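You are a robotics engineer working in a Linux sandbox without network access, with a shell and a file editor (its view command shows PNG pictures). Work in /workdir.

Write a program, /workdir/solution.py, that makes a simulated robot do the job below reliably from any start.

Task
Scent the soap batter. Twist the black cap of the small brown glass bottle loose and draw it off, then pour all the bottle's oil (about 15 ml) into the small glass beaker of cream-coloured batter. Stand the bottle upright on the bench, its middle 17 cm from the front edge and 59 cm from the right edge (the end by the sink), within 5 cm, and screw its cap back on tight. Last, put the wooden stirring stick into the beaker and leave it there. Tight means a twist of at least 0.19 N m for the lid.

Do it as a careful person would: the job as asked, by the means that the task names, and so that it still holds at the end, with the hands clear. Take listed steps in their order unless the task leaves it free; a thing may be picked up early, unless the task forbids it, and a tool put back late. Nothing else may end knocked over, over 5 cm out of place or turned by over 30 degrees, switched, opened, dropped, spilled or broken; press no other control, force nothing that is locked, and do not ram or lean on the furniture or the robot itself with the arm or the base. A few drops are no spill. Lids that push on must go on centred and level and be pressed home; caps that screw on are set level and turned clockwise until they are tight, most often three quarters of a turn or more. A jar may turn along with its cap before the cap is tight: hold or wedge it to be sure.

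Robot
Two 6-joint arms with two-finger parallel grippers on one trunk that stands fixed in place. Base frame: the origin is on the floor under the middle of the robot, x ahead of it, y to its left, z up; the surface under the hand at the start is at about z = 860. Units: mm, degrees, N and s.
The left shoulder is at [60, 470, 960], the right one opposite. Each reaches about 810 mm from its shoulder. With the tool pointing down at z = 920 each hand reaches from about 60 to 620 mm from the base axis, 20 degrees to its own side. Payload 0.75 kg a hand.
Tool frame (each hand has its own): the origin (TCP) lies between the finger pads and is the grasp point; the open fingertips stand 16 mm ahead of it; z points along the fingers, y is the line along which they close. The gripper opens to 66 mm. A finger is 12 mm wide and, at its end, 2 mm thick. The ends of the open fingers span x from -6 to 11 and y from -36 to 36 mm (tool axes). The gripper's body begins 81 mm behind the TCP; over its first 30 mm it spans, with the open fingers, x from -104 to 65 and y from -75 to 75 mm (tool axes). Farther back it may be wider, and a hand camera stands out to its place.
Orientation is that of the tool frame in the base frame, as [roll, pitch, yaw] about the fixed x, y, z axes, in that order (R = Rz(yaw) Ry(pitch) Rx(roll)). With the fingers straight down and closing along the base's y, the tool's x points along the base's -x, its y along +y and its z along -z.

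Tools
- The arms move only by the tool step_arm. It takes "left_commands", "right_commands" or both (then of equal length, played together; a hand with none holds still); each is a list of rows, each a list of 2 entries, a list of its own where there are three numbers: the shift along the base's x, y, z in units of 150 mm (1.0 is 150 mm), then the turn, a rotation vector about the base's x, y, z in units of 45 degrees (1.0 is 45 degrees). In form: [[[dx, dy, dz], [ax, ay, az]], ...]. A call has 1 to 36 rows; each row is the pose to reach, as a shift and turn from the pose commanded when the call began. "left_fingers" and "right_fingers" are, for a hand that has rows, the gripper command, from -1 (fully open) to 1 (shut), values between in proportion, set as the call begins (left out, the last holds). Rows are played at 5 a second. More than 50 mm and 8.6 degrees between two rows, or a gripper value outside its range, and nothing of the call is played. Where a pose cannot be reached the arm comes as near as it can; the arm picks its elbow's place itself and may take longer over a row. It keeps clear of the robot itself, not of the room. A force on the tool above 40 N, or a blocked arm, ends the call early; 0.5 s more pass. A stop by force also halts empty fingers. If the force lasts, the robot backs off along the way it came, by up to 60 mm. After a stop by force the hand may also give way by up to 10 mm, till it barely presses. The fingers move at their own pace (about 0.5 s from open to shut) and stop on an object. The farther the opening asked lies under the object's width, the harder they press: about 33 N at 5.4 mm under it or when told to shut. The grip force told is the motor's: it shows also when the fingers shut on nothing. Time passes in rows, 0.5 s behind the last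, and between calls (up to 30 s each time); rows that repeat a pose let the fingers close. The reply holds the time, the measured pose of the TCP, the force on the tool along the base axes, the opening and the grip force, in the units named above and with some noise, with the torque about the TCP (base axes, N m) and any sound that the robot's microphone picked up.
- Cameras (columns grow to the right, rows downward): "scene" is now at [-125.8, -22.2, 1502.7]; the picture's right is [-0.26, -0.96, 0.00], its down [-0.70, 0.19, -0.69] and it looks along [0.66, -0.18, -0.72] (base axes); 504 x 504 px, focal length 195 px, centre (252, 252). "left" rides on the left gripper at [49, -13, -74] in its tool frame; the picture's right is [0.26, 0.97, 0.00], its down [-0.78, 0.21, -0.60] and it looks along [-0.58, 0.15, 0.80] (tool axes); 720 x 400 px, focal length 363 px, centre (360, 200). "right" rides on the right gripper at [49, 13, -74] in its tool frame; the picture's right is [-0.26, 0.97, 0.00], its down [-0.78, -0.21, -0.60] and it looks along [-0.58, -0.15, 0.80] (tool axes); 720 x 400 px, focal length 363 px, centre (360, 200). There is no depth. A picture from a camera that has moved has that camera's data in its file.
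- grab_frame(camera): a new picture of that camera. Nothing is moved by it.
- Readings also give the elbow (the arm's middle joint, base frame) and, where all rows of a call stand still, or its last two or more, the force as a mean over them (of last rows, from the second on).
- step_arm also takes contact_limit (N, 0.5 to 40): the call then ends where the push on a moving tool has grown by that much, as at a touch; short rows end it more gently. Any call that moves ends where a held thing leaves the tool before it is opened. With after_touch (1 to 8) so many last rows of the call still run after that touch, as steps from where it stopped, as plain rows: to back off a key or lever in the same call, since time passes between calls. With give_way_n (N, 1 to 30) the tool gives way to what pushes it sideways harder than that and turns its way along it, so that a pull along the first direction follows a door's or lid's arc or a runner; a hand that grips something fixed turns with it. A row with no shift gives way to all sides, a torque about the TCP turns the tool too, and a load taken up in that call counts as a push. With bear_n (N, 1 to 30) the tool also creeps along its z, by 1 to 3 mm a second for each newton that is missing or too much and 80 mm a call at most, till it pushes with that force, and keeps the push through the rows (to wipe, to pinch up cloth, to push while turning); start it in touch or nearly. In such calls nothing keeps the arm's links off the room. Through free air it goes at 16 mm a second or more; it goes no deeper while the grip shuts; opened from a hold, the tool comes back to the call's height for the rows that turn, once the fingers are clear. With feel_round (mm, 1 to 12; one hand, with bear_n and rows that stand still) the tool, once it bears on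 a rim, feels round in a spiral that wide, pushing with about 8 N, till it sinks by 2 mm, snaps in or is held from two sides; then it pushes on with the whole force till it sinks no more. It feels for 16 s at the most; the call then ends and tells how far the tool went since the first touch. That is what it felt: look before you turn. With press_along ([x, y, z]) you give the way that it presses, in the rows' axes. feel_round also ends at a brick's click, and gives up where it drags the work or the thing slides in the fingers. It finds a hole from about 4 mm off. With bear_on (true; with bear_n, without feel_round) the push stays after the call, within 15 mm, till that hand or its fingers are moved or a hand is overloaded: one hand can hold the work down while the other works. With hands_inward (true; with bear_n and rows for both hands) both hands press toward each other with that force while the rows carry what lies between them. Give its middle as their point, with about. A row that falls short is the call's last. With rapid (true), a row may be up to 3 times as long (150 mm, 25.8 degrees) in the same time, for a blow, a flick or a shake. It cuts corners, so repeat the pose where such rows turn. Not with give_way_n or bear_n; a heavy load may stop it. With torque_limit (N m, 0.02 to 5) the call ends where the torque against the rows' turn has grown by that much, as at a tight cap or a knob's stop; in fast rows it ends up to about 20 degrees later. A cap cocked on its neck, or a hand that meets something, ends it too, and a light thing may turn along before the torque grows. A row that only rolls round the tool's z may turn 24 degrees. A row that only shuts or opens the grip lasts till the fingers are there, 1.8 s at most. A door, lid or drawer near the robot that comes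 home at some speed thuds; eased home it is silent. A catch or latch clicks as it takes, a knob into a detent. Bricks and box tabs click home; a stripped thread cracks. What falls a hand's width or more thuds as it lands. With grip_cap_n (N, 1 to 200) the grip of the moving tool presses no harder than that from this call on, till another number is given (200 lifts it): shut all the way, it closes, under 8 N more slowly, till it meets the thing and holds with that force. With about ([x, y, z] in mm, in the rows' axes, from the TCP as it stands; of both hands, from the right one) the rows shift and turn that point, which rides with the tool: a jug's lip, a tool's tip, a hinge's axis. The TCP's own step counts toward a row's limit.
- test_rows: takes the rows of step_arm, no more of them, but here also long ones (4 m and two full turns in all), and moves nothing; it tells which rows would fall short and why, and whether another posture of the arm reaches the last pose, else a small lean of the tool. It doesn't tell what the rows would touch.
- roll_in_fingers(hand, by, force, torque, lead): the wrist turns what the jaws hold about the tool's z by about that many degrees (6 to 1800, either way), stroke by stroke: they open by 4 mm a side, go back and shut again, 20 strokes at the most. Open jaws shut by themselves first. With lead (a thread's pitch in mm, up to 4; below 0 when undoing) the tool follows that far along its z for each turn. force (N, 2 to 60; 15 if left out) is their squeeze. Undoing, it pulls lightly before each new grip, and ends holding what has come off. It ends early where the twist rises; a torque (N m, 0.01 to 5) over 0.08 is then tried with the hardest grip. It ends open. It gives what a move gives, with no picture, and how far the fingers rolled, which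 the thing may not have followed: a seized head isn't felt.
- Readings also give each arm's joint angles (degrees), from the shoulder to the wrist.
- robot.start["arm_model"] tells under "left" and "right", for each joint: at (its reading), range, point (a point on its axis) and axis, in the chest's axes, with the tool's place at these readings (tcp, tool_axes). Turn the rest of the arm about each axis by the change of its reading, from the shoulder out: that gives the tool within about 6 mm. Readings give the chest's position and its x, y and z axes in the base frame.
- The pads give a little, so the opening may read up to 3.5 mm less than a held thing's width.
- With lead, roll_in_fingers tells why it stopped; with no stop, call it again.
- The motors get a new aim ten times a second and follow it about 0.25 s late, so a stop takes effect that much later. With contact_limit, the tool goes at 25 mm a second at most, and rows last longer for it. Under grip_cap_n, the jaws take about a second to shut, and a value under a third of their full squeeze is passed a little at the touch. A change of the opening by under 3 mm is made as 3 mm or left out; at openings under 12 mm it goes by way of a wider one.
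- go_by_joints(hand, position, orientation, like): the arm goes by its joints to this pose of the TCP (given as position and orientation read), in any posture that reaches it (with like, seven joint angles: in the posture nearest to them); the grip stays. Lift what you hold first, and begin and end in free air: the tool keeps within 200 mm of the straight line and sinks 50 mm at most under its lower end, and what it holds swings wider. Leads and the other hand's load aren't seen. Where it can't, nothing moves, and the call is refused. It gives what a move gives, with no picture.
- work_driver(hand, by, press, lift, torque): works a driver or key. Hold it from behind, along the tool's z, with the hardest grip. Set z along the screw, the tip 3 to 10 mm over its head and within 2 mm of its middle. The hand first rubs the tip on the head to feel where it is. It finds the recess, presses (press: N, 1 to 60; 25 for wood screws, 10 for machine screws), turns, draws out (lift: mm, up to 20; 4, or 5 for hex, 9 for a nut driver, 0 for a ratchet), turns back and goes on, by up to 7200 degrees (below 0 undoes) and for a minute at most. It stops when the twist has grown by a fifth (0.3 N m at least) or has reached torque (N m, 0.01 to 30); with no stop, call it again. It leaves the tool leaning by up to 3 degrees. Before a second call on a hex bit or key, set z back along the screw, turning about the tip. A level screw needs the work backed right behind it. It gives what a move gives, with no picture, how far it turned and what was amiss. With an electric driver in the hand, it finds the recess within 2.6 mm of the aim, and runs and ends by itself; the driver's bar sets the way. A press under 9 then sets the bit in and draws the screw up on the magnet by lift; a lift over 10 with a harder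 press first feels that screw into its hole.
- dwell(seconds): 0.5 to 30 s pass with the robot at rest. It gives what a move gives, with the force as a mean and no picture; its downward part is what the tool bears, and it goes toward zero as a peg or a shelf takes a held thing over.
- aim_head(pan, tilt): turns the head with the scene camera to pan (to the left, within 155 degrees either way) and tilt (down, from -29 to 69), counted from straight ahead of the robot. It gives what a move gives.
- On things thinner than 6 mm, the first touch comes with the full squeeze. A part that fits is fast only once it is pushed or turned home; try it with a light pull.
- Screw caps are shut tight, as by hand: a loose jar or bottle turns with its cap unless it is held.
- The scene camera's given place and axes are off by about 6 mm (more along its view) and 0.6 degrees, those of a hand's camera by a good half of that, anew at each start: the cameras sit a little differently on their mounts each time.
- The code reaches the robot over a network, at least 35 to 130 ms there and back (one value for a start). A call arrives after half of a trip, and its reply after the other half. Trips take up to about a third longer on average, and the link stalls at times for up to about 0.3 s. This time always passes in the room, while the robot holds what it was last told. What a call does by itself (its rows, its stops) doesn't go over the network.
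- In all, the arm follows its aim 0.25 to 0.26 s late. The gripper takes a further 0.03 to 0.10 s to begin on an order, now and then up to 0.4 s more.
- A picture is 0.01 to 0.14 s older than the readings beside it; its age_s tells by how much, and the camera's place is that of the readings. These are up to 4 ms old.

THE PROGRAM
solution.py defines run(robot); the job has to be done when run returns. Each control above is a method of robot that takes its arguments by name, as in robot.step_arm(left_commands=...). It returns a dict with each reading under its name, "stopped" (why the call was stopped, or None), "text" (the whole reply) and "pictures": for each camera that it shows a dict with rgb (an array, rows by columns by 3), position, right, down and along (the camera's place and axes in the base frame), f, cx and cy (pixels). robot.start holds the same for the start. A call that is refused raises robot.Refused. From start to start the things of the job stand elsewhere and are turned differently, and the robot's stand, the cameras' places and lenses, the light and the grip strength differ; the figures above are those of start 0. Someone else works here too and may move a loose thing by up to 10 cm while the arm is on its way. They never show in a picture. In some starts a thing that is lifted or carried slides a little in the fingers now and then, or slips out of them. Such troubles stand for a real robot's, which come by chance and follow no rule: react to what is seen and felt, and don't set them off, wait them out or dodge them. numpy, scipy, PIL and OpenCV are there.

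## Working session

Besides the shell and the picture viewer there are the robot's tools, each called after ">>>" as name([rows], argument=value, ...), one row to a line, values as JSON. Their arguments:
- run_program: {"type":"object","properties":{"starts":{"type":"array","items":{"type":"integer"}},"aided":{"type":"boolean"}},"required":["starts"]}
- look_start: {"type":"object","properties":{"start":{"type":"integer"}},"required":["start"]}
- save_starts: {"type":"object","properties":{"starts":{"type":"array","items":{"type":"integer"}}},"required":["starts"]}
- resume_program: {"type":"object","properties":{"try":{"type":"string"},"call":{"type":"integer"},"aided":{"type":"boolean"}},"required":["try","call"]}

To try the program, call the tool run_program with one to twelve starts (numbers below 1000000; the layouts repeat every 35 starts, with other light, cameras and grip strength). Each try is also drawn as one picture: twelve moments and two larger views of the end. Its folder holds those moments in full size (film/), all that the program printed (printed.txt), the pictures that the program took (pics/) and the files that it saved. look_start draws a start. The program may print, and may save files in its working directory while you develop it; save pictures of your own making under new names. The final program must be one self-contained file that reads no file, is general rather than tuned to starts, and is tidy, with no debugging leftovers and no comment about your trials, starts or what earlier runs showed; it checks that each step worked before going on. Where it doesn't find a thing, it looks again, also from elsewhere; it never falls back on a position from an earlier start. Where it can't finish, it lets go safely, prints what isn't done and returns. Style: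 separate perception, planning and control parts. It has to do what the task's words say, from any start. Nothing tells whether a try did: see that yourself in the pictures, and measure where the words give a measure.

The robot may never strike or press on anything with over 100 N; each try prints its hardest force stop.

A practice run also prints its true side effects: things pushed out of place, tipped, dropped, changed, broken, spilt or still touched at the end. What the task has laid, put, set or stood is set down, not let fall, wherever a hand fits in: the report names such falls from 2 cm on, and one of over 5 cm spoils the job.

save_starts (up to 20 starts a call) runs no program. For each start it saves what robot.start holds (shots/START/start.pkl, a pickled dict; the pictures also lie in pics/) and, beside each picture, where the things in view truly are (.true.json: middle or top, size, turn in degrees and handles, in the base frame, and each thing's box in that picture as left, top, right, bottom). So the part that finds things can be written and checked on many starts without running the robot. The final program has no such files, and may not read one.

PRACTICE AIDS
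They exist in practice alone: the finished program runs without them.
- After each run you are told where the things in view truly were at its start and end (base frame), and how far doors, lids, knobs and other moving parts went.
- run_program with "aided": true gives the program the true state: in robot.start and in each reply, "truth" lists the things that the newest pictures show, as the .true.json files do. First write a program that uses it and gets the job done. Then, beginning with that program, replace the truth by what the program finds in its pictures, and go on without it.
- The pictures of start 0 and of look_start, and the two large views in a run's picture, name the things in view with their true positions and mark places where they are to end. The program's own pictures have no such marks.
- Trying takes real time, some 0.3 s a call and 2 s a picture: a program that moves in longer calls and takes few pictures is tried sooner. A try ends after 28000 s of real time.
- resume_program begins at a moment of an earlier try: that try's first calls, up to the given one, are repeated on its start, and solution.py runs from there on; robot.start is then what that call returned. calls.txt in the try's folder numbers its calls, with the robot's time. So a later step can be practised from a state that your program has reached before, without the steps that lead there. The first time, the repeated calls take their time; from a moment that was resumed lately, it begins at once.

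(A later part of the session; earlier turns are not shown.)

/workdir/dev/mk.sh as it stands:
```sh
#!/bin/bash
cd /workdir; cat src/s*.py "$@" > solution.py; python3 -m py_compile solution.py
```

View /workdir/runs/035_start3023/film.png

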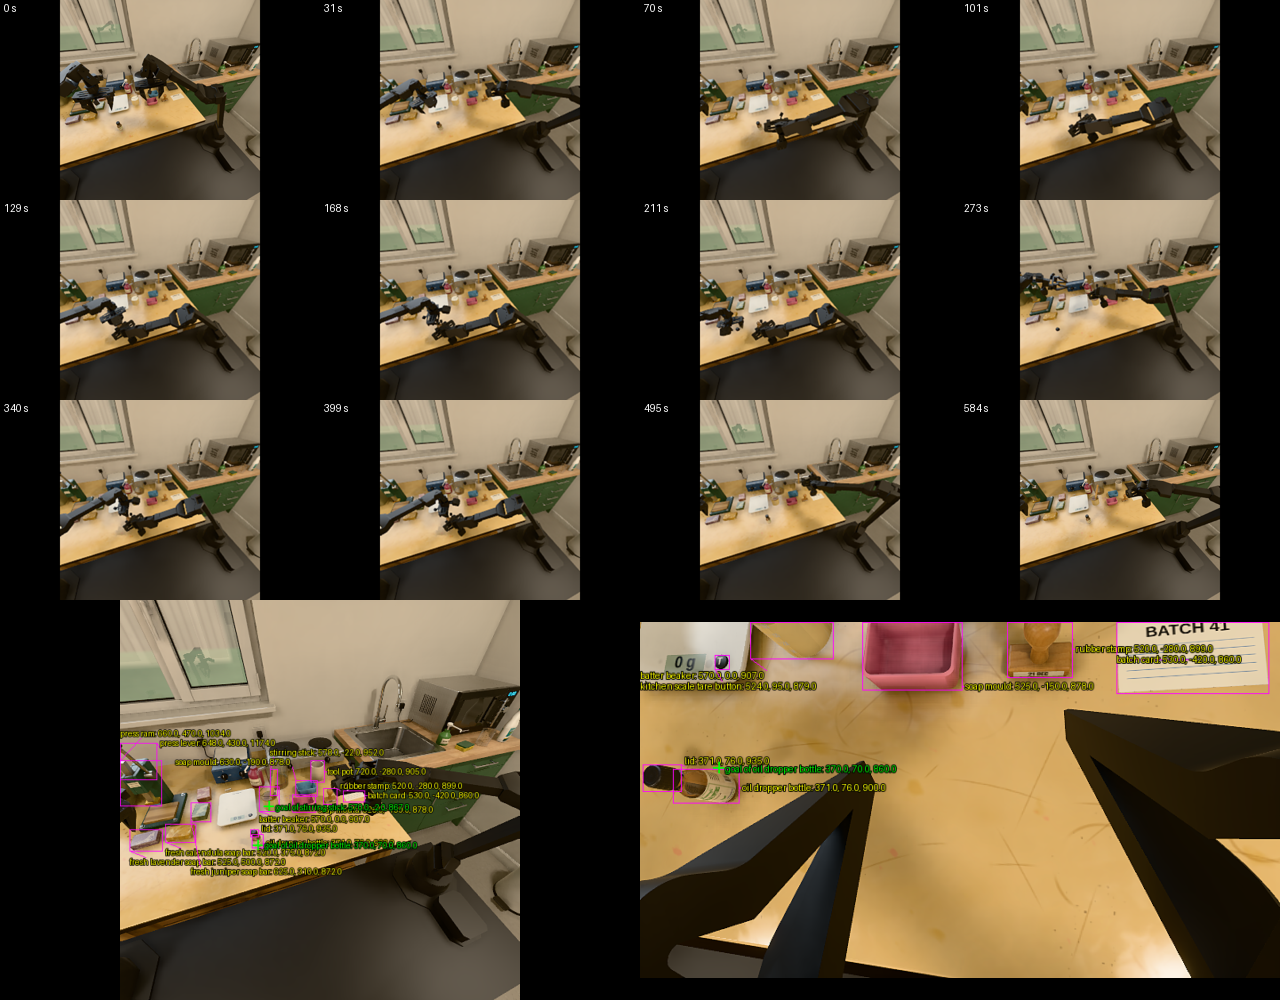

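>>> run_program(starts=[3024,3030,3027,3016,3025,3040,3043,3018])

```text
start 3024: the program ran to its end; ended at 552 s after 239 calls; force stops 0; side effects: none; picture: runs/036_start3024/film.png
truly, at the start (base frame, mm): oil dropper bottle middle [380.0, 190.0, 900.0], turned -60.0 degrees; batter beaker middle [613.0, 45.0, 907.0], turned -16.0 degrees; soap bench top [725.0, 600.0, 860.0], turned -90.0 degrees; stirring stick middle [770.0, -230.0, 959.0], turned -90.0 degrees; lid middle [380.0, 190.0, 934.0], turned -60.0 degrees; kitchen scale tare button middle [574.0, 145.0, 879.0], slid to -0.0 (shut 0.0, open 2.0); soap mould middle [575.0, -100.0, 878.0], turned -90.0 degrees; rubber stamp middle [570.0, -230.0, 899.0], turned -90.0 degrees
truly, at the end (base frame, mm): oil dropper bottle middle [425.0, 123.0, 900.0], turned -76.0 degrees; batter beaker middle [613.0, 45.0, 907.0], turned -16.0 degrees; stirring stick middle [627.0, 28.0, 952.0], turned -61.0 degrees; rubber stamp middle [570.0, -230.0, 899.0], turned -90.0 degrees; lid middle [425.0, 123.0, 935.0], turned 26.0 degrees; batch card middle [580.0, -370.0, 860.0], turned -87.0 degrees; soap mould middle [575.0, -100.0, 878.0], turned -90.0 degrees; fresh calendula soap bar middle [570.0, 425.0, 872.0], turned -96.0 degrees; soap mould middle [680.0, -140.0, 878.0], turned -90.0 degrees; kitchen scale tare button middle [574.0, 145.0, 879.0], slid to -0.0 (shut 0.0, open 2.0); press lever middle [698.0, 480.0, 1174.0], turned to -0.0 degrees (shut 0.0, open 90.0); fresh lavender soap bar middle [575.0, 550.0, 872.0], turned -86.0 degrees
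truly, parts that move: kitchen scale tare button slides from 0 (shut) to 2 (open) mm: -0 at the start, -0 to -0 on the way, -0 at the end; pink pigment pump slides from 0 (shut) to 13 (open) mm: -0 at the start, -0 to -0 on the way, -0 at the end; press lever turns from 0 (shut) to 90 (open) degrees: -0 at the start, -0 to -0 on the way, -0 at the end; stirrer plate heat dial turns from 270 (shut) to 0 (open) degrees: 270 at the start, 270 to 270 on the way, 270 at the end; stirrer plate stir dial turns from 0 (shut) to 180 (open) degrees: 0 at the start, 0 to 0 on the way, 0 at the end; right hot plate heat dial turns from 210 (shut) to 0 (open) degrees: 210 at the start, 210 to 210 on the way, 210 at the end; left hot plate heat dial turns from 210 (shut) to 0 (open) degrees: 210 at the start, 210 to 210 on the way, 210 at the end; press ram slides from 0 (shut) to 38 (open) mm: -0 at the start, -0 to -0 on the way, -0 at the end
The job is done.

start 3030: the program ran to its end; ended at 541 s after 236 calls; force stops 0; side effects: none; picture: runs/036_start3030/film.png
truly, at the start (base frame, mm): oil dropper bottle middle [330.0, 90.0, 900.0], turned -60.0 degrees; batter beaker middle [412.0, -75.0, 907.0], turned -143.0 degrees; soap bench top [675.0, 500.0, 860.0], turned -90.0 degrees; stirring stick middle [720.0, -330.0, 959.0], turned -90.0 degrees; press lever middle [648.0, 380.0, 1174.0], turned to -0.0 degrees (shut 0.0, open 90.0); fresh lavender soap bar middle [525.0, 450.0, 872.0], turned -86.0 degrees; lid middle [330.0, 90.0, 934.0], turned -60.0 degrees; press ram middle [660.0, 420.0, 1034.0], slid to -0.0 (shut 0.0, open 38.0); soap mould middle [525.0, -200.0, 878.0], turned -90.0 degrees; fresh calendula soap bar middle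 [520.0, 325.0, 872.0], turned -96.0 degrees; tar soap bar middle [290.0, 767.0, 900.0], turned -90.0 degrees; rubber stamp middle [520.0, -330.0, 899.0], turned -90.0 degrees; tar soap bar middle [286.0, 761.0, 873.0], turned -90.0 degrees
truly, at the end (base frame, mm): oil dropper bottle middle [356.0, 43.0, 900.0], turned -51.0 degrees; batter beaker middle [412.0, -75.0, 907.0], turned -143.0 degrees; soap bench top [675.0, 500.0, 860.0], turned -90.0 degrees; stirring stick middle [414.0, -97.0, 952.0], turned -79.0 degrees; rubber stamp middle [520.0, -330.0, 899.0], turned -90.0 degrees; soap mould middle [525.0, -200.0, 878.0], turned -90.0 degrees; lid middle [356.0, 43.0, 935.0], turned 35.0 degrees; fresh calendula soap bar middle [520.0, 325.0, 872.0], turned -96.0 degrees; soap mould middle [630.0, -240.0, 878.0], turned -90.0 degrees; fresh lavender soap bar middle [525.0, 450.0, 872.0], turned -86.0 degrees; batch card middle [530.0, -470.0, 860.0], turned -87.0 degrees; press lever middle [648.0, 380.0, 1174.0], turned to -0.0 degrees (shut 0.0, open 90.0); press ram middle [660.0, 420.0, 1034.0], slid to -0.0 (shut 0.0, open 38.0); kitchen scale tare button middle [524.0, 45.0, 879.0], slid to -0.0 (shut 0.0, open 2.0); tool pot middle [720.0, -330.0, 905.0], turned -90.0 degrees; fresh juniper soap bar middle [625.0, 260.0, 872.0], turned -5.0 degrees
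truly, parts that move: press lever turns from 0 (shut) to 90 (open) degrees: -0 at the start, -0 to -0 on the way, -0 at the end; press ram slides from 0 (shut) to 38 (open) mm: -0 at the start, -0 to -0 on the way, -0 at the end; kitchen scale tare button slides from 0 (shut) to 2 (open) mm: -0 at the start, -0 to -0 on the way, -0 at the end; pink pigment pump slides from 0 (shut) to 13 (open) mm: -0 at the start, -0 to -0 on the way, -0 at the end; stirrer plate heat dial turns from 270 (shut) to 0 (open) degrees: 270 at the start, 270 to 270 on the way, 270 at the end; left hot plate heat dial turns from 210 (shut) to 0 (open) degrees: 210 at the start, 210 to 210 on the way, 210 at the end; right hot plate heat dial turns from 210 (shut) to 0 (open) degrees: 210 at the start, 210 to 210 on the way, 210 at the end
The job is done.

start 3027: the program ran to its end; ended at 522 s after 233 calls; force stops 0; side effects: none; picture: runs/036_start3027/film.png
truly, at the start (base frame, mm): oil dropper bottle middle [380.0, 190.0, 900.0], turned -60.0 degrees; batter beaker middle [481.0, -46.0, 907.0], turned -108.0 degrees; soap bench top [725.0, 600.0, 860.0], turned -90.0 degrees; stirring stick middle [770.0, -230.0, 959.0], turned -90.0 degrees; lid middle [380.0, 190.0, 934.0], turned -60.0 degrees; soap mould middle [575.0, -100.0, 878.0], turned -90.0 degrees; kitchen scale tare button middle [574.0, 145.0, 879.0], slid to -0.0 (shut 0.0, open 2.0); rubber stamp middle [570.0, -230.0, 899.0], turned -90.0 degrees
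truly, at the end (base frame, mm): oil dropper bottle middle [418.0, 126.0, 900.0], turned -76.0 degrees; batter beaker middle [481.0, -46.0, 907.0], turned -108.0 degrees; stirring stick middle [484.0, -69.0, 952.0], turned -80.0 degrees; rubber stamp middle [570.0, -230.0, 899.0], turned -90.0 degrees; lid middle [418.0, 126.0, 935.0], turned 18.0 degrees; batch card middle [580.0, -370.0, 860.0], turned -87.0 degrees; soap mould middle [575.0, -100.0, 878.0], turned -90.0 degrees; fresh calendula soap bar middle [570.0, 425.0, 872.0], turned -96.0 degrees; soap mould middle [680.0, -140.0, 878.0], turned -90.0 degrees; kitchen scale tare button middle [574.0, 145.0, 879.0], slid to -0.0 (shut 0.0, open 2.0); press lever middle [698.0, 480.0, 1174.0], turned to -0.0 degrees (shut 0.0, open 90.0); fresh lavender soap bar middle [575.0, 550.0, 872.0], turned -86.0 degrees
truly, parts that move: kitchen scale tare button slides from 0 (shut) to 2 (open) mm: -0 at the start, -0 to -0 on the way, -0 at the end; pink pigment pump slides from 0 (shut) to 13 (open) mm: -0 at the start, -0 to -0 on the way, -0 at the end; press lever turns from 0 (shut) to 90 (open) degrees: -0 at the start, -0 to -0 on the way, -0 at the end; press ram slides from 0 (shut) to 38 (open) mm: -0 at the start, -0 to -0 on the way, -0 at the end; stirrer plate stir dial turns from 0 (shut) to 180 (open) degrees: 0 at the start, 0 to 0 on the way, 0 at the end; left hot plate heat dial turns from 210 (shut) to 0 (open) degrees: 210 at the start, 210 to 210 on the way, 210 at the end; right hot plate heat dial turns from 210 (shut) to 0 (open) degrees: 210 at the start, 210 to 210 on the way, 210 at the end
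The job is done.

start 3016: the program ran to its end; ended at 539 s after 232 calls; force stops 0; side effects: none; picture: runs/036_start3016/film.png
truly, at the start (base frame, mm): oil dropper bottle middle [330.0, 190.0, 900.0], turned -60.0 degrees; batter beaker middle [566.0, 55.0, 907.0], turned 111.0 degrees; soap bench top [675.0, 600.0, 860.0], turned -90.0 degrees; stirring stick middle [720.0, -230.0, 959.0], turned -90.0 degrees; lid middle [330.0, 190.0, 934.0], turned -60.0 degrees; kitchen scale tare button middle [524.0, 145.0, 879.0], slid to -0.0 (shut 0.0, open 2.0); batch card middle [530.0, -370.0, 860.0], turned -87.0 degrees; rubber stamp middle [520.0, -230.0, 899.0], turned -90.0 degrees; fresh calendula soap bar middle [520.0, 425.0, 872.0], turned -96.0 degrees; kitchen scale middle [610.0, 200.0, 869.0], turned -90.0 degrees; press lever middle [648.0, 480.0, 1174.0], turned to -0.0 degrees (shut 0.0, open 90.0)
truly, at the end (base frame, mm): oil dropper bottle middle [368.0, 124.0, 900.0], turned -75.0 degrees; batter beaker middle [566.0, 55.0, 907.0], turned 111.0 degrees; stirring stick middle [547.0, 43.0, 947.0], turned -53.0 degrees; rubber stamp middle [520.0, -230.0, 899.0], turned -90.0 degrees; lid middle [368.0, 124.0, 935.0], turned 24.0 degrees; batch card middle [530.0, -370.0, 860.0], turned -87.0 degrees; soap mould middle [525.0, -100.0, 878.0], turned -90.0 degrees; fresh calendula soap bar middle [520.0, 425.0, 872.0], turned -96.0 degrees; soap mould middle [630.0, -140.0, 878.0], turned -90.0 degrees; press lever middle [648.0, 480.0, 1174.0], turned to -0.0 degrees (shut 0.0, open 90.0); fresh lavender soap bar middle [525.0, 550.0, 872.0], turned -86.0 degrees; kitchen scale tare button middle [524.0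, 145.0, 879.0], slid to -0.0 (shut 0.0, open 2.0); tool pot middle [720.0, -230.0, 905.0], turned -90.0 degrees; press ram middle [660.0, 520.0, 1034.0], slid to -0.0 (shut 0.0, open 38.0); fresh juniper soap bar middle [625.0, 360.0, 872.0], turned -5.0 degrees; ink pad middle [720.0, -380.0, 868.0], turned -90.0 degrees
truly, parts that move: kitchen scale tare button slides from 0 (shut) to 2 (open) mm: -0 at the start, -0 to -0 on the way, -0 at the end; press lever turns from 0 (shut) to 90 (open) degrees: -0 at the start, -0 to -0 on the way, -0 at the end; pink pigment pump slides from 0 (shut) to 13 (open) mm: -0 at the start, -0 to -0 on the way, -0 at the end; stirrer plate heat dial turns from 270 (shut) to 0 (open) degrees: 270 at the start, 270 to 270 on the way, 270 at the end; stirrer plate stir dial turns from 0 (shut) to 180 (open) degrees: 0 at the start, 0 to 0 on the way, 0 at the end; left hot plate heat dial turns from 210 (shut) to 0 (open) degrees: 210 at the start, 210 to 210 on the way, 210 at the end; right hot plate heat dial turns from 210 (shut) to 0 (open) degrees: 210 at the start, 210 to 210 on the way, 210 at the end; press ram slides from 0 (shut) to 38 (open) mm: -0 at the start, -0 to -0 on the way, -0 at the end
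The job is done.

start 3025: the program ran to its end; ended at 553 s after 248 calls; force stops 0; side effects: none; picture: runs/036_start3025/film.png
truly, at the start (base frame, mm): oil dropper bottle middle [380.0, 140.0, 900.0], turned -60.0 degrees; batter beaker middle [544.0, -40.0, 907.0], turned 12.0 degrees; soap bench top [725.0, 550.0, 860.0], turned -90.0 degrees; stirring stick middle [770.0, -280.0, 959.0], turned -90.0 degrees; lid middle [380.0, 140.0, 934.0], turned -60.0 degrees; kitchen scale tare button middle [574.0, 95.0, 879.0], slid to -0.0 (shut 0.0, open 2.0); soap mould middle [575.0, -150.0, 878.0], turned -90.0 degrees; rubber stamp middle [570.0, -280.0, 899.0], turned -90.0 degrees
truly, at the end (base frame, mm): oil dropper bottle middle [405.0, 90.0, 900.0], turned -59.0 degrees; batter beaker middle [544.0, -40.0, 907.0], turned 12.0 degrees; soap bench top [725.0, 550.0, 860.0], turned -90.0 degrees; stirring stick middle [550.0, -61.0, 952.0], turned -79.0 degrees; rubber stamp middle [570.0, -280.0, 899.0], turned -90.0 degrees; soap mould middle [575.0, -150.0, 878.0], turned -90.0 degrees; lid middle [405.0, 90.0, 935.0], turned 33.0 degrees; batch card middle [580.0, -420.0, 860.0], turned -87.0 degrees; fresh calendula soap bar middle [570.0, 375.0, 872.0], turned -96.0 degrees; soap mould middle [680.0, -190.0, 878.0], turned -90.0 degrees; fresh lavender soap bar middle [575.0, 500.0, 872.0], turned -86.0 degrees; press lever middle [698.0, 430.0, 1174.0], turned to -0.0 degrees (shut 0.0, open 90.0); press ram middle [710.0, 470.0, 1034.0], slid to -0.0 (shut 0.0, open 38.0)
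truly, parts that move: kitchen scale tare button slides from 0 (shut) to 2 (open) mm: -0 at the start, -0 to -0 on the way, -0 at the end; pink pigment pump slides from 0 (shut) to 13 (open) mm: -0 at the start, -0 to -0 on the way, -0 at the end; press lever turns from 0 (shut) to 90 (open) degrees: -0 at the start, -0 to -0 on the way, -0 at the end; press ram slides from 0 (shut) to 38 (open) mm: -0 at the start, -0 to -0 on the way, -0 at the end; stirrer plate stir dial turns from 0 (shut) to 180 (open) degrees: 0 at the start, 0 to 0 on the way, 0 at the end; left hot plate heat dial turns from 210 (shut) to 0 (open) degrees: 210 at the start, 210 to 210 on the way, 210 at the end; right hot plate heat dial turns from 210 (shut) to 0 (open) degrees: 210 at the start, 210 to 210 on the way, 210 at the end
The job is done.

start 3040: the program ran to its end; ended at 539 s after 246 calls; force stops 0; side effects: none; picture: runs/036_start3040/film.png
truly, at the start (base frame, mm): oil dropper bottle middle [330.0, 90.0, 900.0], turned -60.0 degrees; batter beaker middle [534.0, -49.0, 907.0], turned -89.0 degrees; soap bench top [675.0, 500.0, 860.0], turned -90.0 degrees; stirring stick middle [720.0, -330.0, 959.0], turned -90.0 degrees; lid middle [330.0, 90.0, 934.0], turned -60.0 degrees; press lever middle [648.0, 380.0, 1174.0], turned to -0.0 degrees (shut 0.0, open 90.0); fresh lavender soap bar middle [525.0, 450.0, 872.0], turned -86.0 degrees; press ram middle [660.0, 420.0, 1034.0], slid to -0.0 (shut 0.0, open 38.0); fresh calendula soap bar middle [520.0, 325.0, 872.0], turned -96.0 degrees; tar soap bar middle [290.0, 767.0, 900.0], turned -90.0 degrees; soap mould middle [525.0, -200.0, 878.0], turned -90.0 degrees; tar soap bar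 middle [286.0, 761.0, 873.0], turned -90.0 degrees; rubber stamp middle [520.0, -330.0, 899.0], turned -90.0 degrees
truly, at the end (base frame, mm): oil dropper bottle middle [352.0, 41.0, 900.0], turned -60.0 degrees; batter beaker middle [534.0, -49.0, 907.0], turned -89.0 degrees; soap bench top [675.0, 500.0, 860.0], turned -90.0 degrees; stirring stick middle [536.0, -72.0, 952.0], turned -74.0 degrees; rubber stamp middle [520.0, -330.0, 899.0], turned -90.0 degrees; soap mould middle [525.0, -200.0, 878.0], turned -90.0 degrees; lid middle [352.0, 41.0, 935.0], turned 15.0 degrees; fresh calendula soap bar middle [520.0, 325.0, 872.0], turned -96.0 degrees; soap mould middle [630.0, -240.0, 878.0], turned -90.0 degrees; batch card middle [530.0, -470.0, 860.0], turned -87.0 degrees; fresh lavender soap bar middle [525.0, 450.0, 872.0], turned -86.0 degrees; press lever middle [648.0, 380.0, 1174.0], turned to -0.0 degrees (shut 0.0, open 90.0); press ram middle [660.0, 420.0, 1034.0], slid to -0.0 (shut 0.0, open 38.0); kitchen scale tare button middle [524.0, 45.0, 879.0], slid to -0.0 (shut 0.0, open 2.0); tool pot middle [720.0, -330.0, 905.0], turned -90.0 degrees; fresh juniper soap bar middle [625.0, 260.0, 872.0], turned -5.0 degrees
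truly, parts that move: press lever turns from 0 (shut) to 90 (open) degrees: -0 at the start, -0 to -0 on the way, -0 at the end; press ram slides from 0 (shut) to 38 (open) mm: -0 at the start, -0 to -0 on the way, -0 at the end; kitchen scale tare button slides from 0 (shut) to 2 (open) mm: -0 at the start, -0 to -0 on the way, -0 at the end; pink pigment pump slides from 0 (shut) to 13 (open) mm: -0 at the start, -0 to -0 on the way, -0 at the end; stirrer plate stir dial turns from 0 (shut) to 180 (open) degrees: 0 at the start, 0 to 0 on the way, 0 at the end; stirrer plate heat dial turns from 270 (shut) to 0 (open) degrees: 270 at the start, 270 to 270 on the way, 270 at the end; left hot plate heat dial turns from 210 (shut) to 0 (open) degrees: 210 at the start, 210 to 210 on the way, 210 at the end; right hot plate heat dial turns from 210 (shut) to 0 (open) degrees: 210 at the start, 210 to 210 on the way, 210 at the end
The job is done.

start 3043: the program ran to its end; ended at 824 s after 422 calls; force stops 0; side effects: none; picture: runs/036_start3043/film.png
truly, at the start (base frame, mm): oil dropper bottle middle [330.0, 90.0, 900.0], turned -60.0 degrees; batter beaker middle [498.0, -53.0, 907.0], turned 130.0 degrees; soap bench top [675.0, 500.0, 860.0], turned -90.0 degrees; stirring stick middle [720.0, -330.0, 959.0], turned -90.0 degrees; lid middle [330.0, 90.0, 934.0], turned -60.0 degrees; kitchen scale tare button middle [524.0, 45.0, 879.0], slid to -0.0 (shut 0.0, open 2.0); soap mould middle [525.0, -200.0, 878.0], turned -90.0 degrees; rubber stamp middle [520.0, -330.0, 899.0], turned -90.0 degrees; kitchen scale middle [610.0, 100.0, 869.0], turned -90.0 degrees; fresh calendula soap bar middle [520.0, 325.0, 872.0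], turned -96.0 degrees
truly, at the end (base frame, mm): oil dropper bottle middle [355.0, 37.0, 900.0], turned -60.0 degrees; batter beaker middle [498.0, -53.0, 907.0], turned 130.0 degrees; soap bench top [675.0, 500.0, 860.0], turned -90.0 degrees; stirring stick middle [501.0, -73.0, 952.0], turned -92.0 degrees; rubber stamp middle [520.0, -330.0, 899.0], turned -90.0 degrees; soap mould middle [525.0, -200.0, 878.0], turned -90.0 degrees; lid middle [355.0, 37.0, 935.0], turned 13.0 degrees; fresh calendula soap bar middle [520.0, 325.0, 872.0], turned -96.0 degrees; soap mould middle [630.0, -240.0, 878.0], turned -90.0 degrees; batch card middle [530.0, -470.0, 860.0], turned -87.0 degrees; fresh lavender soap bar middle [525.0, 450.0, 872.0], turned -86.0 degrees; press lever middle [648.0, 380.0, 1174.0], turned to -0.0 degrees (shut 0.0, open 90.0); press ram middle [660.0, 420.0, 1034.0], slid to -0.0 (shut 0.0, open 38.0); kitchen scale tare button middle [524.0, 45.0, 879.0], slid to -0.0 (shut 0.0, open 2.0); tool pot middle [720.0, -330.0, 905.0], turned -90.0 degrees; fresh juniper soap bar middle [625.0, 260.0, 872.0], turned -5.0 degrees
truly, parts that move: kitchen scale tare button slides from 0 (shut) to 2 (open) mm: -0 at the start, -0 to -0 on the way, -0 at the end; pink pigment pump slides from 0 (shut) to 13 (open) mm: -0 at the start, -0 to -0 on the way, -0 at the end; press ram slides from 0 (shut) to 38 (open) mm: -0 at the start, -0 to -0 on the way, -0 at the end; left hot plate heat dial turns from 210 (shut) to 0 (open) degrees: 210 at the start, 210 to 210 on the way, 210 at the end; right hot plate heat dial turns from 210 (shut) to 0 (open) degrees: 210 at the start, 210 to 210 on the way, 210 at the end; press lever turns from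 0 (shut) to 90 (open) degrees: -0 at the start, -0 to -0 on the way, -0 at the end
Trouble: the cap does not go onto the neck.
The job is done.

start 3018: the program ran to its end; ended at 525 s after 233 calls; force stops 0; side effects: none; picture: runs/036_start3018/film.png
truly, at the start (base frame, mm): oil dropper bottle middle [330.0, 140.0, 900.0], turned -60.0 degrees; batter beaker middle [396.0, -17.0, 907.0], turned -30.0 degrees; soap bench top [675.0, 550.0, 860.0], turned -90.0 degrees; stirring stick middle [720.0, -280.0, 959.0], turned -90.0 degrees; lid middle [330.0, 140.0, 934.0], turned -60.0 degrees; kitchen scale tare button middle [524.0, 95.0, 879.0], slid to -0.0 (shut 0.0, open 2.0); soap mould middle [525.0, -150.0, 878.0], turned -90.0 degrees; rubber stamp middle [520.0, -280.0, 899.0], turned -90.0 degrees
truly, at the end (base frame, mm): oil dropper bottle middle [362.0, 85.0, 900.0], turned -70.0 degrees; batter beaker middle [396.0, -17.0, 907.0], turned -30.0 degrees; soap bench top [675.0, 550.0, 860.0], turned -90.0 degrees; stirring stick middle [401.0, -39.0, 953.0], turned -77.0 degrees; rubber stamp middle [520.0, -280.0, 899.0], turned -90.0 degrees; soap mould middle [525.0, -150.0, 878.0], turned -90.0 degrees; lid middle [362.0, 85.0, 935.0], turned 14.0 degrees; batch card middle [530.0, -420.0, 860.0], turned -87.0 degrees; fresh calendula soap bar middle [520.0, 375.0, 872.0], turned -96.0 degrees; soap mould middle [630.0, -190.0, 878.0], turned -90.0 degrees; press lever middle [648.0, 430.0, 1174.0], turned to -0.0 degrees (shut 0.0, open 90.0); fresh lavender soap bar middle [525.0, 500.0, 872.0], turned -86.0 degrees; press ram middle [660.0, 470.0, 1034.0], slid to -0.0 (shut 0.0, open 38.0); tool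 pot middle [720.0, -280.0, 905.0], turned -90.0 degrees; kitchen scale tare button middle [524.0, 95.0, 879.0], slid to -0.0 (shut 0.0, open 2.0); fresh juniper soap bar middle [625.0, 310.0, 872.0], turned -5.0 degrees
truly, parts that move: kitchen scale tare button slides from 0 (shut) to 2 (open) mm: -0 at the start, -0 to -0 on the way, -0 at the end; pink pigment pump slides from 0 (shut) to 13 (open) mm: -0 at the start, -0 to -0 on the way, -0 at the end; press ram slides from 0 (shut) to 38 (open) mm: -0 at the start, -0 to -0 on the way, -0 at the end; left hot plate heat dial turns from 210 (shut) to 0 (open) degrees: 210 at the start, 210 to 210 on the way, 210 at the end; right hot plate heat dial turns from 210 (shut) to 0 (open) degrees: 210 at the start, 210 to 210 on the way, 210 at the end; press lever turns from 0 (shut) to 90 (open) degrees: -0 at the start, -0 to -0 on the way, -0 at the end
The job is done.
```

```bash
cd /workdir && ls runs/036_start3043/pics | grep png | tr '\n' ' '; echo; sed -n '135,175p' runs/036_start3043/calls.txt | cut -c1-200; ls runs/036_start3016/pics | grep png | tail -8 | tr '\n' ' '
```

```text
000_left.png 000_right.png 000_scene.png 008_left.png 010_left.png 013_left.png 015_left.png 018_left.png 023_right.png 026_right.png 028_right.png 032_right.png 035_right.png 037_right.png 040_right.png 043_right.png 045_right.png 048_right.png 050_right.png 053_right.png 063_left.png 065_left.png 105_left.png 108_left.png 115_left.png 120_right.png 123_right.png 128_left.png 129_right.png 137_left.png 141_right.png 143_right.png 145_right.png 153_right.png 157_left.png 159_left.png 162_left.png 169_left.png 171_left.png 323_left.png 331_left.png 342_right.png 344_right.png 346_right.png 353_left.png 355_left.png 357_left.png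 368_left.png 371_left.png 380_left.png 423_left.png 432_right.png 435_right.png 438_right.png 440_right.png 445_right.png 450_left.png 451_right.png 459_left.png 465_left.png 467_left.png 
135 316.1 s step_arm
136 318.7 s step_arm
137 321.8 s step_arm
138 321.9 s test_rows
139 321.9 s grab_frame
140 324.9 s step_arm
141 324.9 s grab_frame
142 328.4 s step_arm
143 329.8 s step_arm
144 331.1 s step_arm
145 332.5 s step_arm
146 333.9 s step_arm
147 335.6 s step_arm
148 337.0 s step_arm
149 338.4 s step_arm
150 340.3 s step_arm
151 342.1 s step_arm
152 343.5 s step_arm
153 344.8 s step_arm
154 346.2 s step_arm
155 347.5 s step_arm
156 349.7 s step_arm
157 351.1 s step_arm
158 352.4 s step_arm
159 353.8 s step_arm
160 355.1 s step_arm
161 356.5 s step_arm
162 358.2 s step_arm
163 359.6 s step_arm
164 360.9 s step_arm
165 362.3 s step_arm
166 363.7 s step_arm
167 365.0 s step_arm
168 367.0 s step_arm
169 368.4 s step_arm
170 369.7 s step_arm
171 371.1 s step_arm
172 372.4 s step_arm
173 373.8 s step_arm
174 375.6 s step_arm
175 376.9 s step_arm
238_right.png 240_right.png 245_right.png 251_left.png 252_right.png 260_left.png 267_left.png 269_left.png 
```

```bash
cd /workdir && python3 - <<'E'
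import cv2,numpy as np
fs=[f'runs/036_start3043/pics/{k}.png' for k in '153_right 157_left 159_left 162_left 169_left 171_left 323_left 331_left 346_right 357_left 368_left 371_left'.split()]+[f'runs/036_start3016/pics/{k}.png' for k in ('251_left','260_left','269_left')]
ims=[]
for f in fs:
    im=cv2.imread(f); im=(255*(im/255)**.7).astype(np.uint8); im=cv2.resize(im,None,fx=.72,fy=.72,interpolation=cv2.INTER_AREA); cv2.putText(im,f[14:].replace('/pics',''),(3,14),0,.5,(0,0,255),1); ims.append(im)
cv2.imwrite('v/a.png',np.vstack([np.hstack(ims[i:i+3]) for i in range(0,15,3)]))
E
```

```text
(no output)
```

View /workdir/v/a.png

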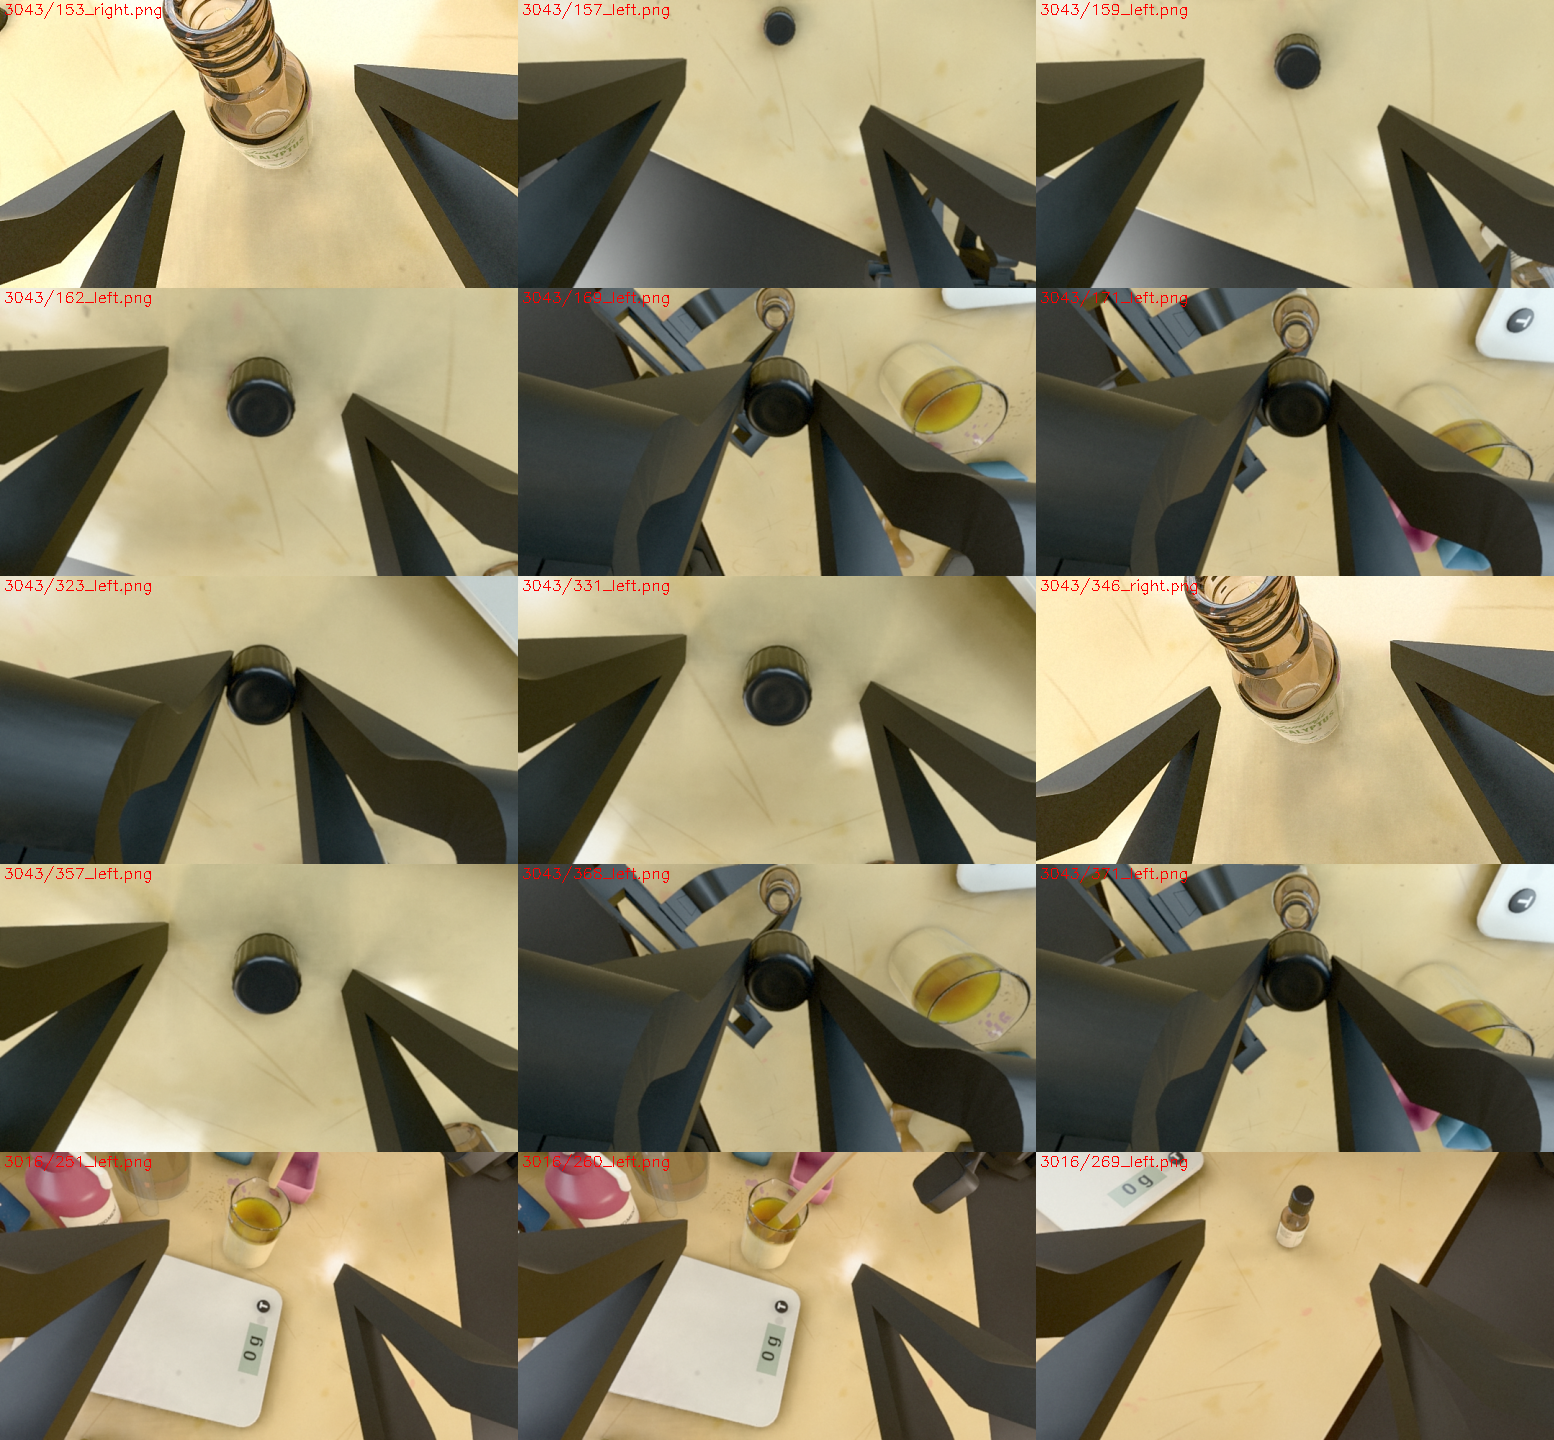

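```bash
cd /workdir && dev/mk.sh dev/harness.py
```

```text
(no output)
```

>>> run_program(starts=[3043], aided=true)

```text
start 3043: the program ran to its end; ended at 507 s after 227 calls; force stops 0; side effects: none; picture: runs/037_start3043/film.png
truly, at the start (base frame, mm): oil dropper bottle middle [330.0, 90.0, 900.0], turned -60.0 degrees; batter beaker middle [498.0, -53.0, 907.0], turned 130.0 degrees; soap bench top [675.0, 500.0, 860.0], turned -90.0 degrees; stirring stick middle [720.0, -330.0, 959.0], turned -90.0 degrees; lid middle [330.0, 90.0, 934.0], turned -60.0 degrees; kitchen scale tare button middle [524.0, 45.0, 879.0], slid to -0.0 (shut 0.0, open 2.0); soap mould middle [525.0, -200.0, 878.0], turned -90.0 degrees; rubber stamp middle [520.0, -330.0, 899.0], turned -90.0 degrees; kitchen scale middle [610.0, 100.0, 869.0], turned -90.0 degrees; fresh calendula soap bar middle [520.0, 325.0, 872.0], turned -96.0 degrees
truly, at the end (base frame, mm): oil dropper bottle middle [355.0, 42.0, 900.0], turned -60.0 degrees; batter beaker middle [498.0, -53.0, 907.0], turned 130.0 degrees; soap bench top [675.0, 500.0, 860.0], turned -90.0 degrees; stirring stick middle [504.0, -73.0, 952.0], turned -76.0 degrees; rubber stamp middle [520.0, -330.0, 899.0], turned -90.0 degrees; soap mould middle [525.0, -200.0, 878.0], turned -90.0 degrees; lid middle [355.0, 42.0, 935.0], turned 13.0 degrees; fresh calendula soap bar middle [520.0, 325.0, 872.0], turned -96.0 degrees; soap mould middle [630.0, -240.0, 878.0], turned -90.0 degrees; batch card middle [530.0, -470.0, 860.0], turned -87.0 degrees; fresh lavender soap bar middle [525.0, 450.0, 872.0], turned -86.0 degrees; press lever middle [648.0, 380.0, 1174.0], turned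 to -0.0 degrees (shut 0.0, open 90.0); press ram middle [660.0, 420.0, 1034.0], slid to -0.0 (shut 0.0, open 38.0); kitchen scale tare button middle [524.0, 45.0, 879.0], slid to -0.0 (shut 0.0, open 2.0); tool pot middle [720.0, -330.0, 905.0], turned -90.0 degrees; fresh juniper soap bar middle [625.0, 260.0, 872.0], turned -5.0 degrees
truly, parts that move: kitchen scale tare button slides from 0 (shut) to 2 (open) mm: -0 at the start, -0 to -0 on the way, -0 at the end; pink pigment pump slides from 0 (shut) to 13 (open) mm: -0 at the start, -0 to -0 on the way, -0 at the end; press ram slides from 0 (shut) to 38 (open) mm: -0 at the start, -0 to -0 on the way, -0 at the end; left hot plate heat dial turns from 210 (shut) to 0 (open) degrees: 210 at the start, 210 to 210 on the way, 210 at the end; right hot plate heat dial turns from 210 (shut) to 0 (open) degrees: 210 at the start, 210 to 210 on the way, 210 at the end; press lever turns from 0 (shut) to 90 (open) degrees: -0 at the start, -0 to -0 on the way, -0 at the end
set on in 12 calls, off [0.  1.3]
tight 270.0 0.45 60.0
The job is done.
cpu 50 calls 227
```

```bash
cd /workdir && cat > solution.py <<'E'
def run(robot):
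    for cam in ("left", "right"):
        r = robot.grab_frame(camera=cam)
        print(cam, [(t["name"][:3], t["centre"], t.get("tilt")) for t in r.get("truth", []) if t["name"] in ("lid", "oil dropper bottle")])
    print({k: r[k] for k in r if k.endswith(("position", "orientation", "force", "width")) and not k.startswith("chest")})
E
grep -n grab runs/036_start3043/calls.txt | sed -n '28,45p' | tr '\n' ';'; sed -n '110,134p' runs/036_start3043/calls.txt | tr '\n' ';'; grep -A32 '== set_cap_on' runs/037_start3043/log.txt | cut -c1-190
```

```text
113:113 279.8 s grab_frame;115:115 284.1 s grab_frame;117:117 288.1 s grab_frame;124:124 298.5 s grab_frame;128:128 304.4 s grab_frame;130:130 307.7 s grab_frame;132:132 310.9 s grab_frame;139:139 321.9 s grab_frame;141:141 324.9 s grab_frame;283:283 540.8 s grab_frame;291:291 553.1 s grab_frame;301:301 575.9 s grab_frame;303:303 579.2 s grab_frame;305:305 582.4 s grab_frame;311:311 592.1 s grab_frame;313:313 595.6 s grab_frame;315:315 598.7 s grab_frame;326:326 616.3 s grab_frame;110 268.3 s grab_frame;111 276.7 s step_arm;112 279.5 s step_arm;113 279.8 s grab_frame;114 284.1 s step_arm;115 284.1 s grab_frame;116 288.0 s step_arm;117 288.1 s grab_frame;118 291.2 s step_arm;119 292.6 s step_arm;120 294.6 s step_arm;121 295.5 s step_arm;122 296.9 s step_arm;123 298.4 s step_arm;124 298.5 s grab_frame;125 300.6 s step_arm;126 301.6 s step_arm;127 304.4 s step_arm;128 304.4 s grab_frame;129 307.7 s step_arm;130 307.7 s grab_frame;131 310.8 s step_arm;132 310.9 s grab_frame;133 313.0 s step_arm;134 314.3 s step_arm;== set_cap_on 138
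    v037_l_set_cap_on ties 111 oil[356.2  41.5 900. ]y-59.0t0 lid[ 355.2   40.5 1051. ]y-93.0t0
      loc CAP 1 r1 f4 m0.74 [ 356.4   41.4 1041.4] [-0.1  0.8] err[ 1.2  1.  -0.6]
      loc CAP 1 r10 f4 m0.75 [ 356.3   41.1 1040.3] [-1.2 -2.3] err[ 1.   0.3 -1.7]
      find_in_hand Pose([ 0.7 -0.  19.9],[  0.1   0.1 -57.3])
140 316.8 follow l [ 356.6   39.4 1018.1] 80 F [-0.8, 2.4, -3.5] Tz 0.02 w 22.5
    v038_l_set_cap_on ties 124 oil[356.2  41.5 900. ]y-59.0t0 lid[ 356.2   39.5 1006. ]y-83.0t0
      loc OPEN_ 1 r14 f2 m0.88 [357.1  41.6 860. ] [0. 0.] err[0.9 0.2 0. ]
142 320.3 follow l [359.   40.  961.6] 80 F [9.3, -11.8, 4.4] Tz -0.02 w 22.5
143 321.7 follow l [357.5  39.6 961.7] 80 F [-2.9, 2.5, -3.4] Tz 0.02 w 22.5
144 323.1 follow l [356.7  40.6 965.4] 80 F [4.8, -6.1, 1.9] Tz 0.02 w 22.5
145 324.5 follow l [357.4  41.5 960.9] 80 F [-0.7, 1.1, -4.2] Tz 0.06 w 22.5
146 325.8 follow l [357.1  40.6 964.1] 80 F [3.2, -5.6, -0.4] Tz 0.05 w 22.5
147 327.8 follow l [356.5  41.3 952.8] 80 F [-6.7, 9.7, -6.8] Tz 0.03 w 22.5
148 329.5 follow l [356.6  41.5 948.1] 80 F [7.2, -10.0, 3.7] Tz 0.0 w 22.5
149 331.3 grip l [356.9  41.7 947.9] 80 F [2.6, -3.0, 1.5] Tz -0.01 w 40.5
    v039_l_set_cap_on ties 74 oil[356.2  41.5 900. ]y-60.0t0 lid[355.2  41.5 937. ]y-83.0t0
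      loc LOOSE 1 r14 f2 m0.81 [357.2  43.  860. ] [0. 0.] err[2.  1.5 1. ]
== screw_cap_tight 150
151 333.2 lean l [356.8  41.8 948.1] 80 F [-1.1, 2.9, -0.7] Tz 0.02 w 40.5
152 334.5 grip l [356.7  41.8 948. ] 80 F [4.7, -6.3, 5.0] Tz 0.0 w 22.5
153 336.1 roll l [356.6  41.9 947.8] 65 F [1.4, -3.5, 2.7] Tz 0.05 w 22.5
154 337.6 roll l [356.5  41.9 947.7] 50 F [-0.4, 1.0, 1.2] Tz 0.07 w 22.5
155 339.2 roll l [356.5  42.  947.5] 35 F [0.8, -2.0, 2.7] Tz 0.07 w 22.5
156 340.7 roll l [356.6  42.2 947. ] 20 F [2.0, -2.2, 3.5] Tz 0.05 w 22.5
157 342.5 grip l [356.4  42.4 947. ] 20 F [3.6, -5.7, 2.8] Tz -0.02 w 36.3
158 346.1 roll l [356.5  42.5 944.9] 80 F [-7.6, 10.9, -4.6] Tz -0.04 w 36.3
159 347.4 grip l [356.4  43.2 945.3] 80 F [-14.1, 18.9, -2.9] Tz -0.02 w 22.5
160 349.0 roll l [356.4  43.2 945.1] 65 F [-0.9, 1.6, 0.1] Tz 0.05 w 22.5
161 350.6 roll l [356.5  43.2 944.9] 50 F [-7.8, 10.0, 0.4] Tz 0.11 w 22.5
162 352.1 roll l [356.5  43.  944.5] 35 F [-6.3, 8.2, -0.6] Tz 0.07 w 22.5
163 353.7 roll l [356.6  43.  944.3] 20 F [0.1, -0.8, 0.7] Tz 0.07 w 22.5
164 355.0 grip l [356.1  42.6 944.4] 20 F [-6.3, 6.3, -1.6] Tz 0.03 w 36.3
```

>>> resume_program(try="036_start3043", call=146, aided=true)

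```text
start 3043: the program ran to its end; ended at 334 s after 2 calls; force stops 0; side effects: scent is still touched; scent/cap is still touched; picture: runs/038_start3043/film.png
truly, at the start (base frame, mm): oil dropper bottle middle [330.0, 90.0, 900.0], turned -60.0 degrees; batter beaker middle [498.0, -53.0, 907.0], turned 130.0 degrees; soap bench top [675.0, 500.0, 860.0], turned -90.0 degrees; stirring stick middle [720.0, -330.0, 959.0], turned -90.0 degrees; lid middle [330.0, 90.0, 934.0], turned -60.0 degrees; kitchen scale tare button middle [524.0, 45.0, 879.0], slid to -0.0 (shut 0.0, open 2.0); soap mould middle [525.0, -200.0, 878.0], turned -90.0 degrees; rubber stamp middle [520.0, -330.0, 899.0], turned -90.0 degrees; kitchen scale middle [610.0, 100.0, 869.0], turned -90.0 degrees; fresh calendula soap bar middle [520.0, 325.0, 872.0], turned -96.0 degrees
truly, at the end (base frame, mm): oil dropper bottle middle [355.0, 36.0, 900.0], turned -60.0 degrees; batter beaker middle [498.0, -53.0, 907.0], turned 130.0 degrees; soap bench top [675.0, 500.0, 860.0], turned -90.0 degrees; stirring stick middle [720.0, -330.0, 959.0], turned -90.0 degrees; lid middle [354.0, 35.0, 950.0], turned -87.0 degrees; kitchen scale middle [610.0, 100.0, 869.0], turned -90.0 degrees; soap mould middle [525.0, -200.0, 878.0], turned -90.0 degrees; fresh calendula soap bar middle [520.0, 325.0, 872.0], turned -96.0 degrees; soap mould middle [630.0, -240.0, 878.0], turned -90.0 degrees; measuring jug middle [720.0, -100.0, 932.0], turned 110.0 degrees; rubber stamp middle [520.0, -330.0, 899.0], turned -90.0 degrees; pink pigment pump middle [753.0, 1.0, 1004.0], slid to -0.0 (shut 0.0, open 13.0); pink pigment bottle middle [765.0, -5.0, 916.0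], turned -115.0 degrees
truly, parts that move: kitchen scale tare button slides from 0 (shut) to 2 (open) mm: -0 at the start, -0 to -0 on the way, -0 at the end; pink pigment pump slides from 0 (shut) to 13 (open) mm: -0 at the start, -0 to -0 on the way, -0 at the end; press ram slides from 0 (shut) to 38 (open) mm: -0 at the start, -0 to -0 on the way, -0 at the end; stirrer plate stir dial turns from 0 (shut) to 180 (open) degrees: 0 at the start, 0 to 0 on the way, 0 at the end
left [('oil', [355.0, 36.0, 900.0], 0), ('lid', [354.0, 35.0, 950.0], 0)]
right [('oil', [355.0, 36.0, 900.0], 0), ('lid', [354.0, 35.0, 950.0], 0)]
{}
```

```bash
cd /workdir && cat > solution.py <<'E'
def run(robot):
    r = robot.grab_frame(camera="right")
    r2 = robot.grab_frame(camera="left")
    print([(t["name"][:3], t["centre"], t.get("tilt")) for t in r2.get("truth", []) if t["name"] in ("lid", "oil dropper bottle")])
    print({k: v for k, v in robot.start.items() if k.startswith("left") and k.endswith(("position", "orientation", "force", "width"))})
E
```

```text
(no output)
```

>>> resume_program(try="036_start3043", call=147, aided=true)

```text
start 3043: the program ran to its end; ended at 336 s after 2 calls; force stops 0; side effects: scent is still touched; scent/cap is still touched; picture: runs/039_start3043/film.png
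truly, at the start (base frame, mm): oil dropper bottle middle [330.0, 90.0, 900.0], turned -60.0 degrees; batter beaker middle [498.0, -53.0, 907.0], turned 130.0 degrees; soap bench top [675.0, 500.0, 860.0], turned -90.0 degrees; stirring stick middle [720.0, -330.0, 959.0], turned -90.0 degrees; lid middle [330.0, 90.0, 934.0], turned -60.0 degrees; kitchen scale tare button middle [524.0, 45.0, 879.0], slid to -0.0 (shut 0.0, open 2.0); soap mould middle [525.0, -200.0, 878.0], turned -90.0 degrees; rubber stamp middle [520.0, -330.0, 899.0], turned -90.0 degrees; kitchen scale middle [610.0, 100.0, 869.0], turned -90.0 degrees; fresh calendula soap bar middle [520.0, 325.0, 872.0], turned -96.0 degrees
truly, at the end (base frame, mm): oil dropper bottle middle [355.0, 36.0, 900.0], turned -60.0 degrees; batter beaker middle [498.0, -53.0, 907.0], turned 130.0 degrees; soap bench top [675.0, 500.0, 860.0], turned -90.0 degrees; stirring stick middle [720.0, -330.0, 959.0], turned -90.0 degrees; lid middle [356.0, 34.0, 949.0], turned -87.0 degrees; kitchen scale middle [610.0, 100.0, 869.0], turned -90.0 degrees; soap mould middle [525.0, -200.0, 878.0], turned -90.0 degrees; fresh calendula soap bar middle [520.0, 325.0, 872.0], turned -96.0 degrees; soap mould middle [630.0, -240.0, 878.0], turned -90.0 degrees; measuring jug middle [720.0, -100.0, 932.0], turned 110.0 degrees; rubber stamp middle [520.0, -330.0, 899.0], turned -90.0 degrees; pink pigment pump middle [753.0, 1.0, 1004.0], slid to -0.0 (shut 0.0, open 13.0); pink pigment bottle middle [765.0, -5.0, 916.0], turned -115.0 degrees
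truly, parts that move: kitchen scale tare button slides from 0 (shut) to 2 (open) mm: -0 at the start, -0 to -0 on the way, -0 at the end; pink pigment pump slides from 0 (shut) to 13 (open) mm: -0 at the start, -0 to -0 on the way, -0 at the end
[('oil', [355.0, 36.0, 900.0], 0), ('lid', [356.0, 34.0, 949.0], 1)]
{'left_position': [356.4, 40.4, 958.8], 'left_orientation': [-177.5, 0.9, 80.4], 'left_contact_force': [4.8, -7.2, 5.7], 'left_grip_width': 22.5, 'left_finger_force': 33.3}
```

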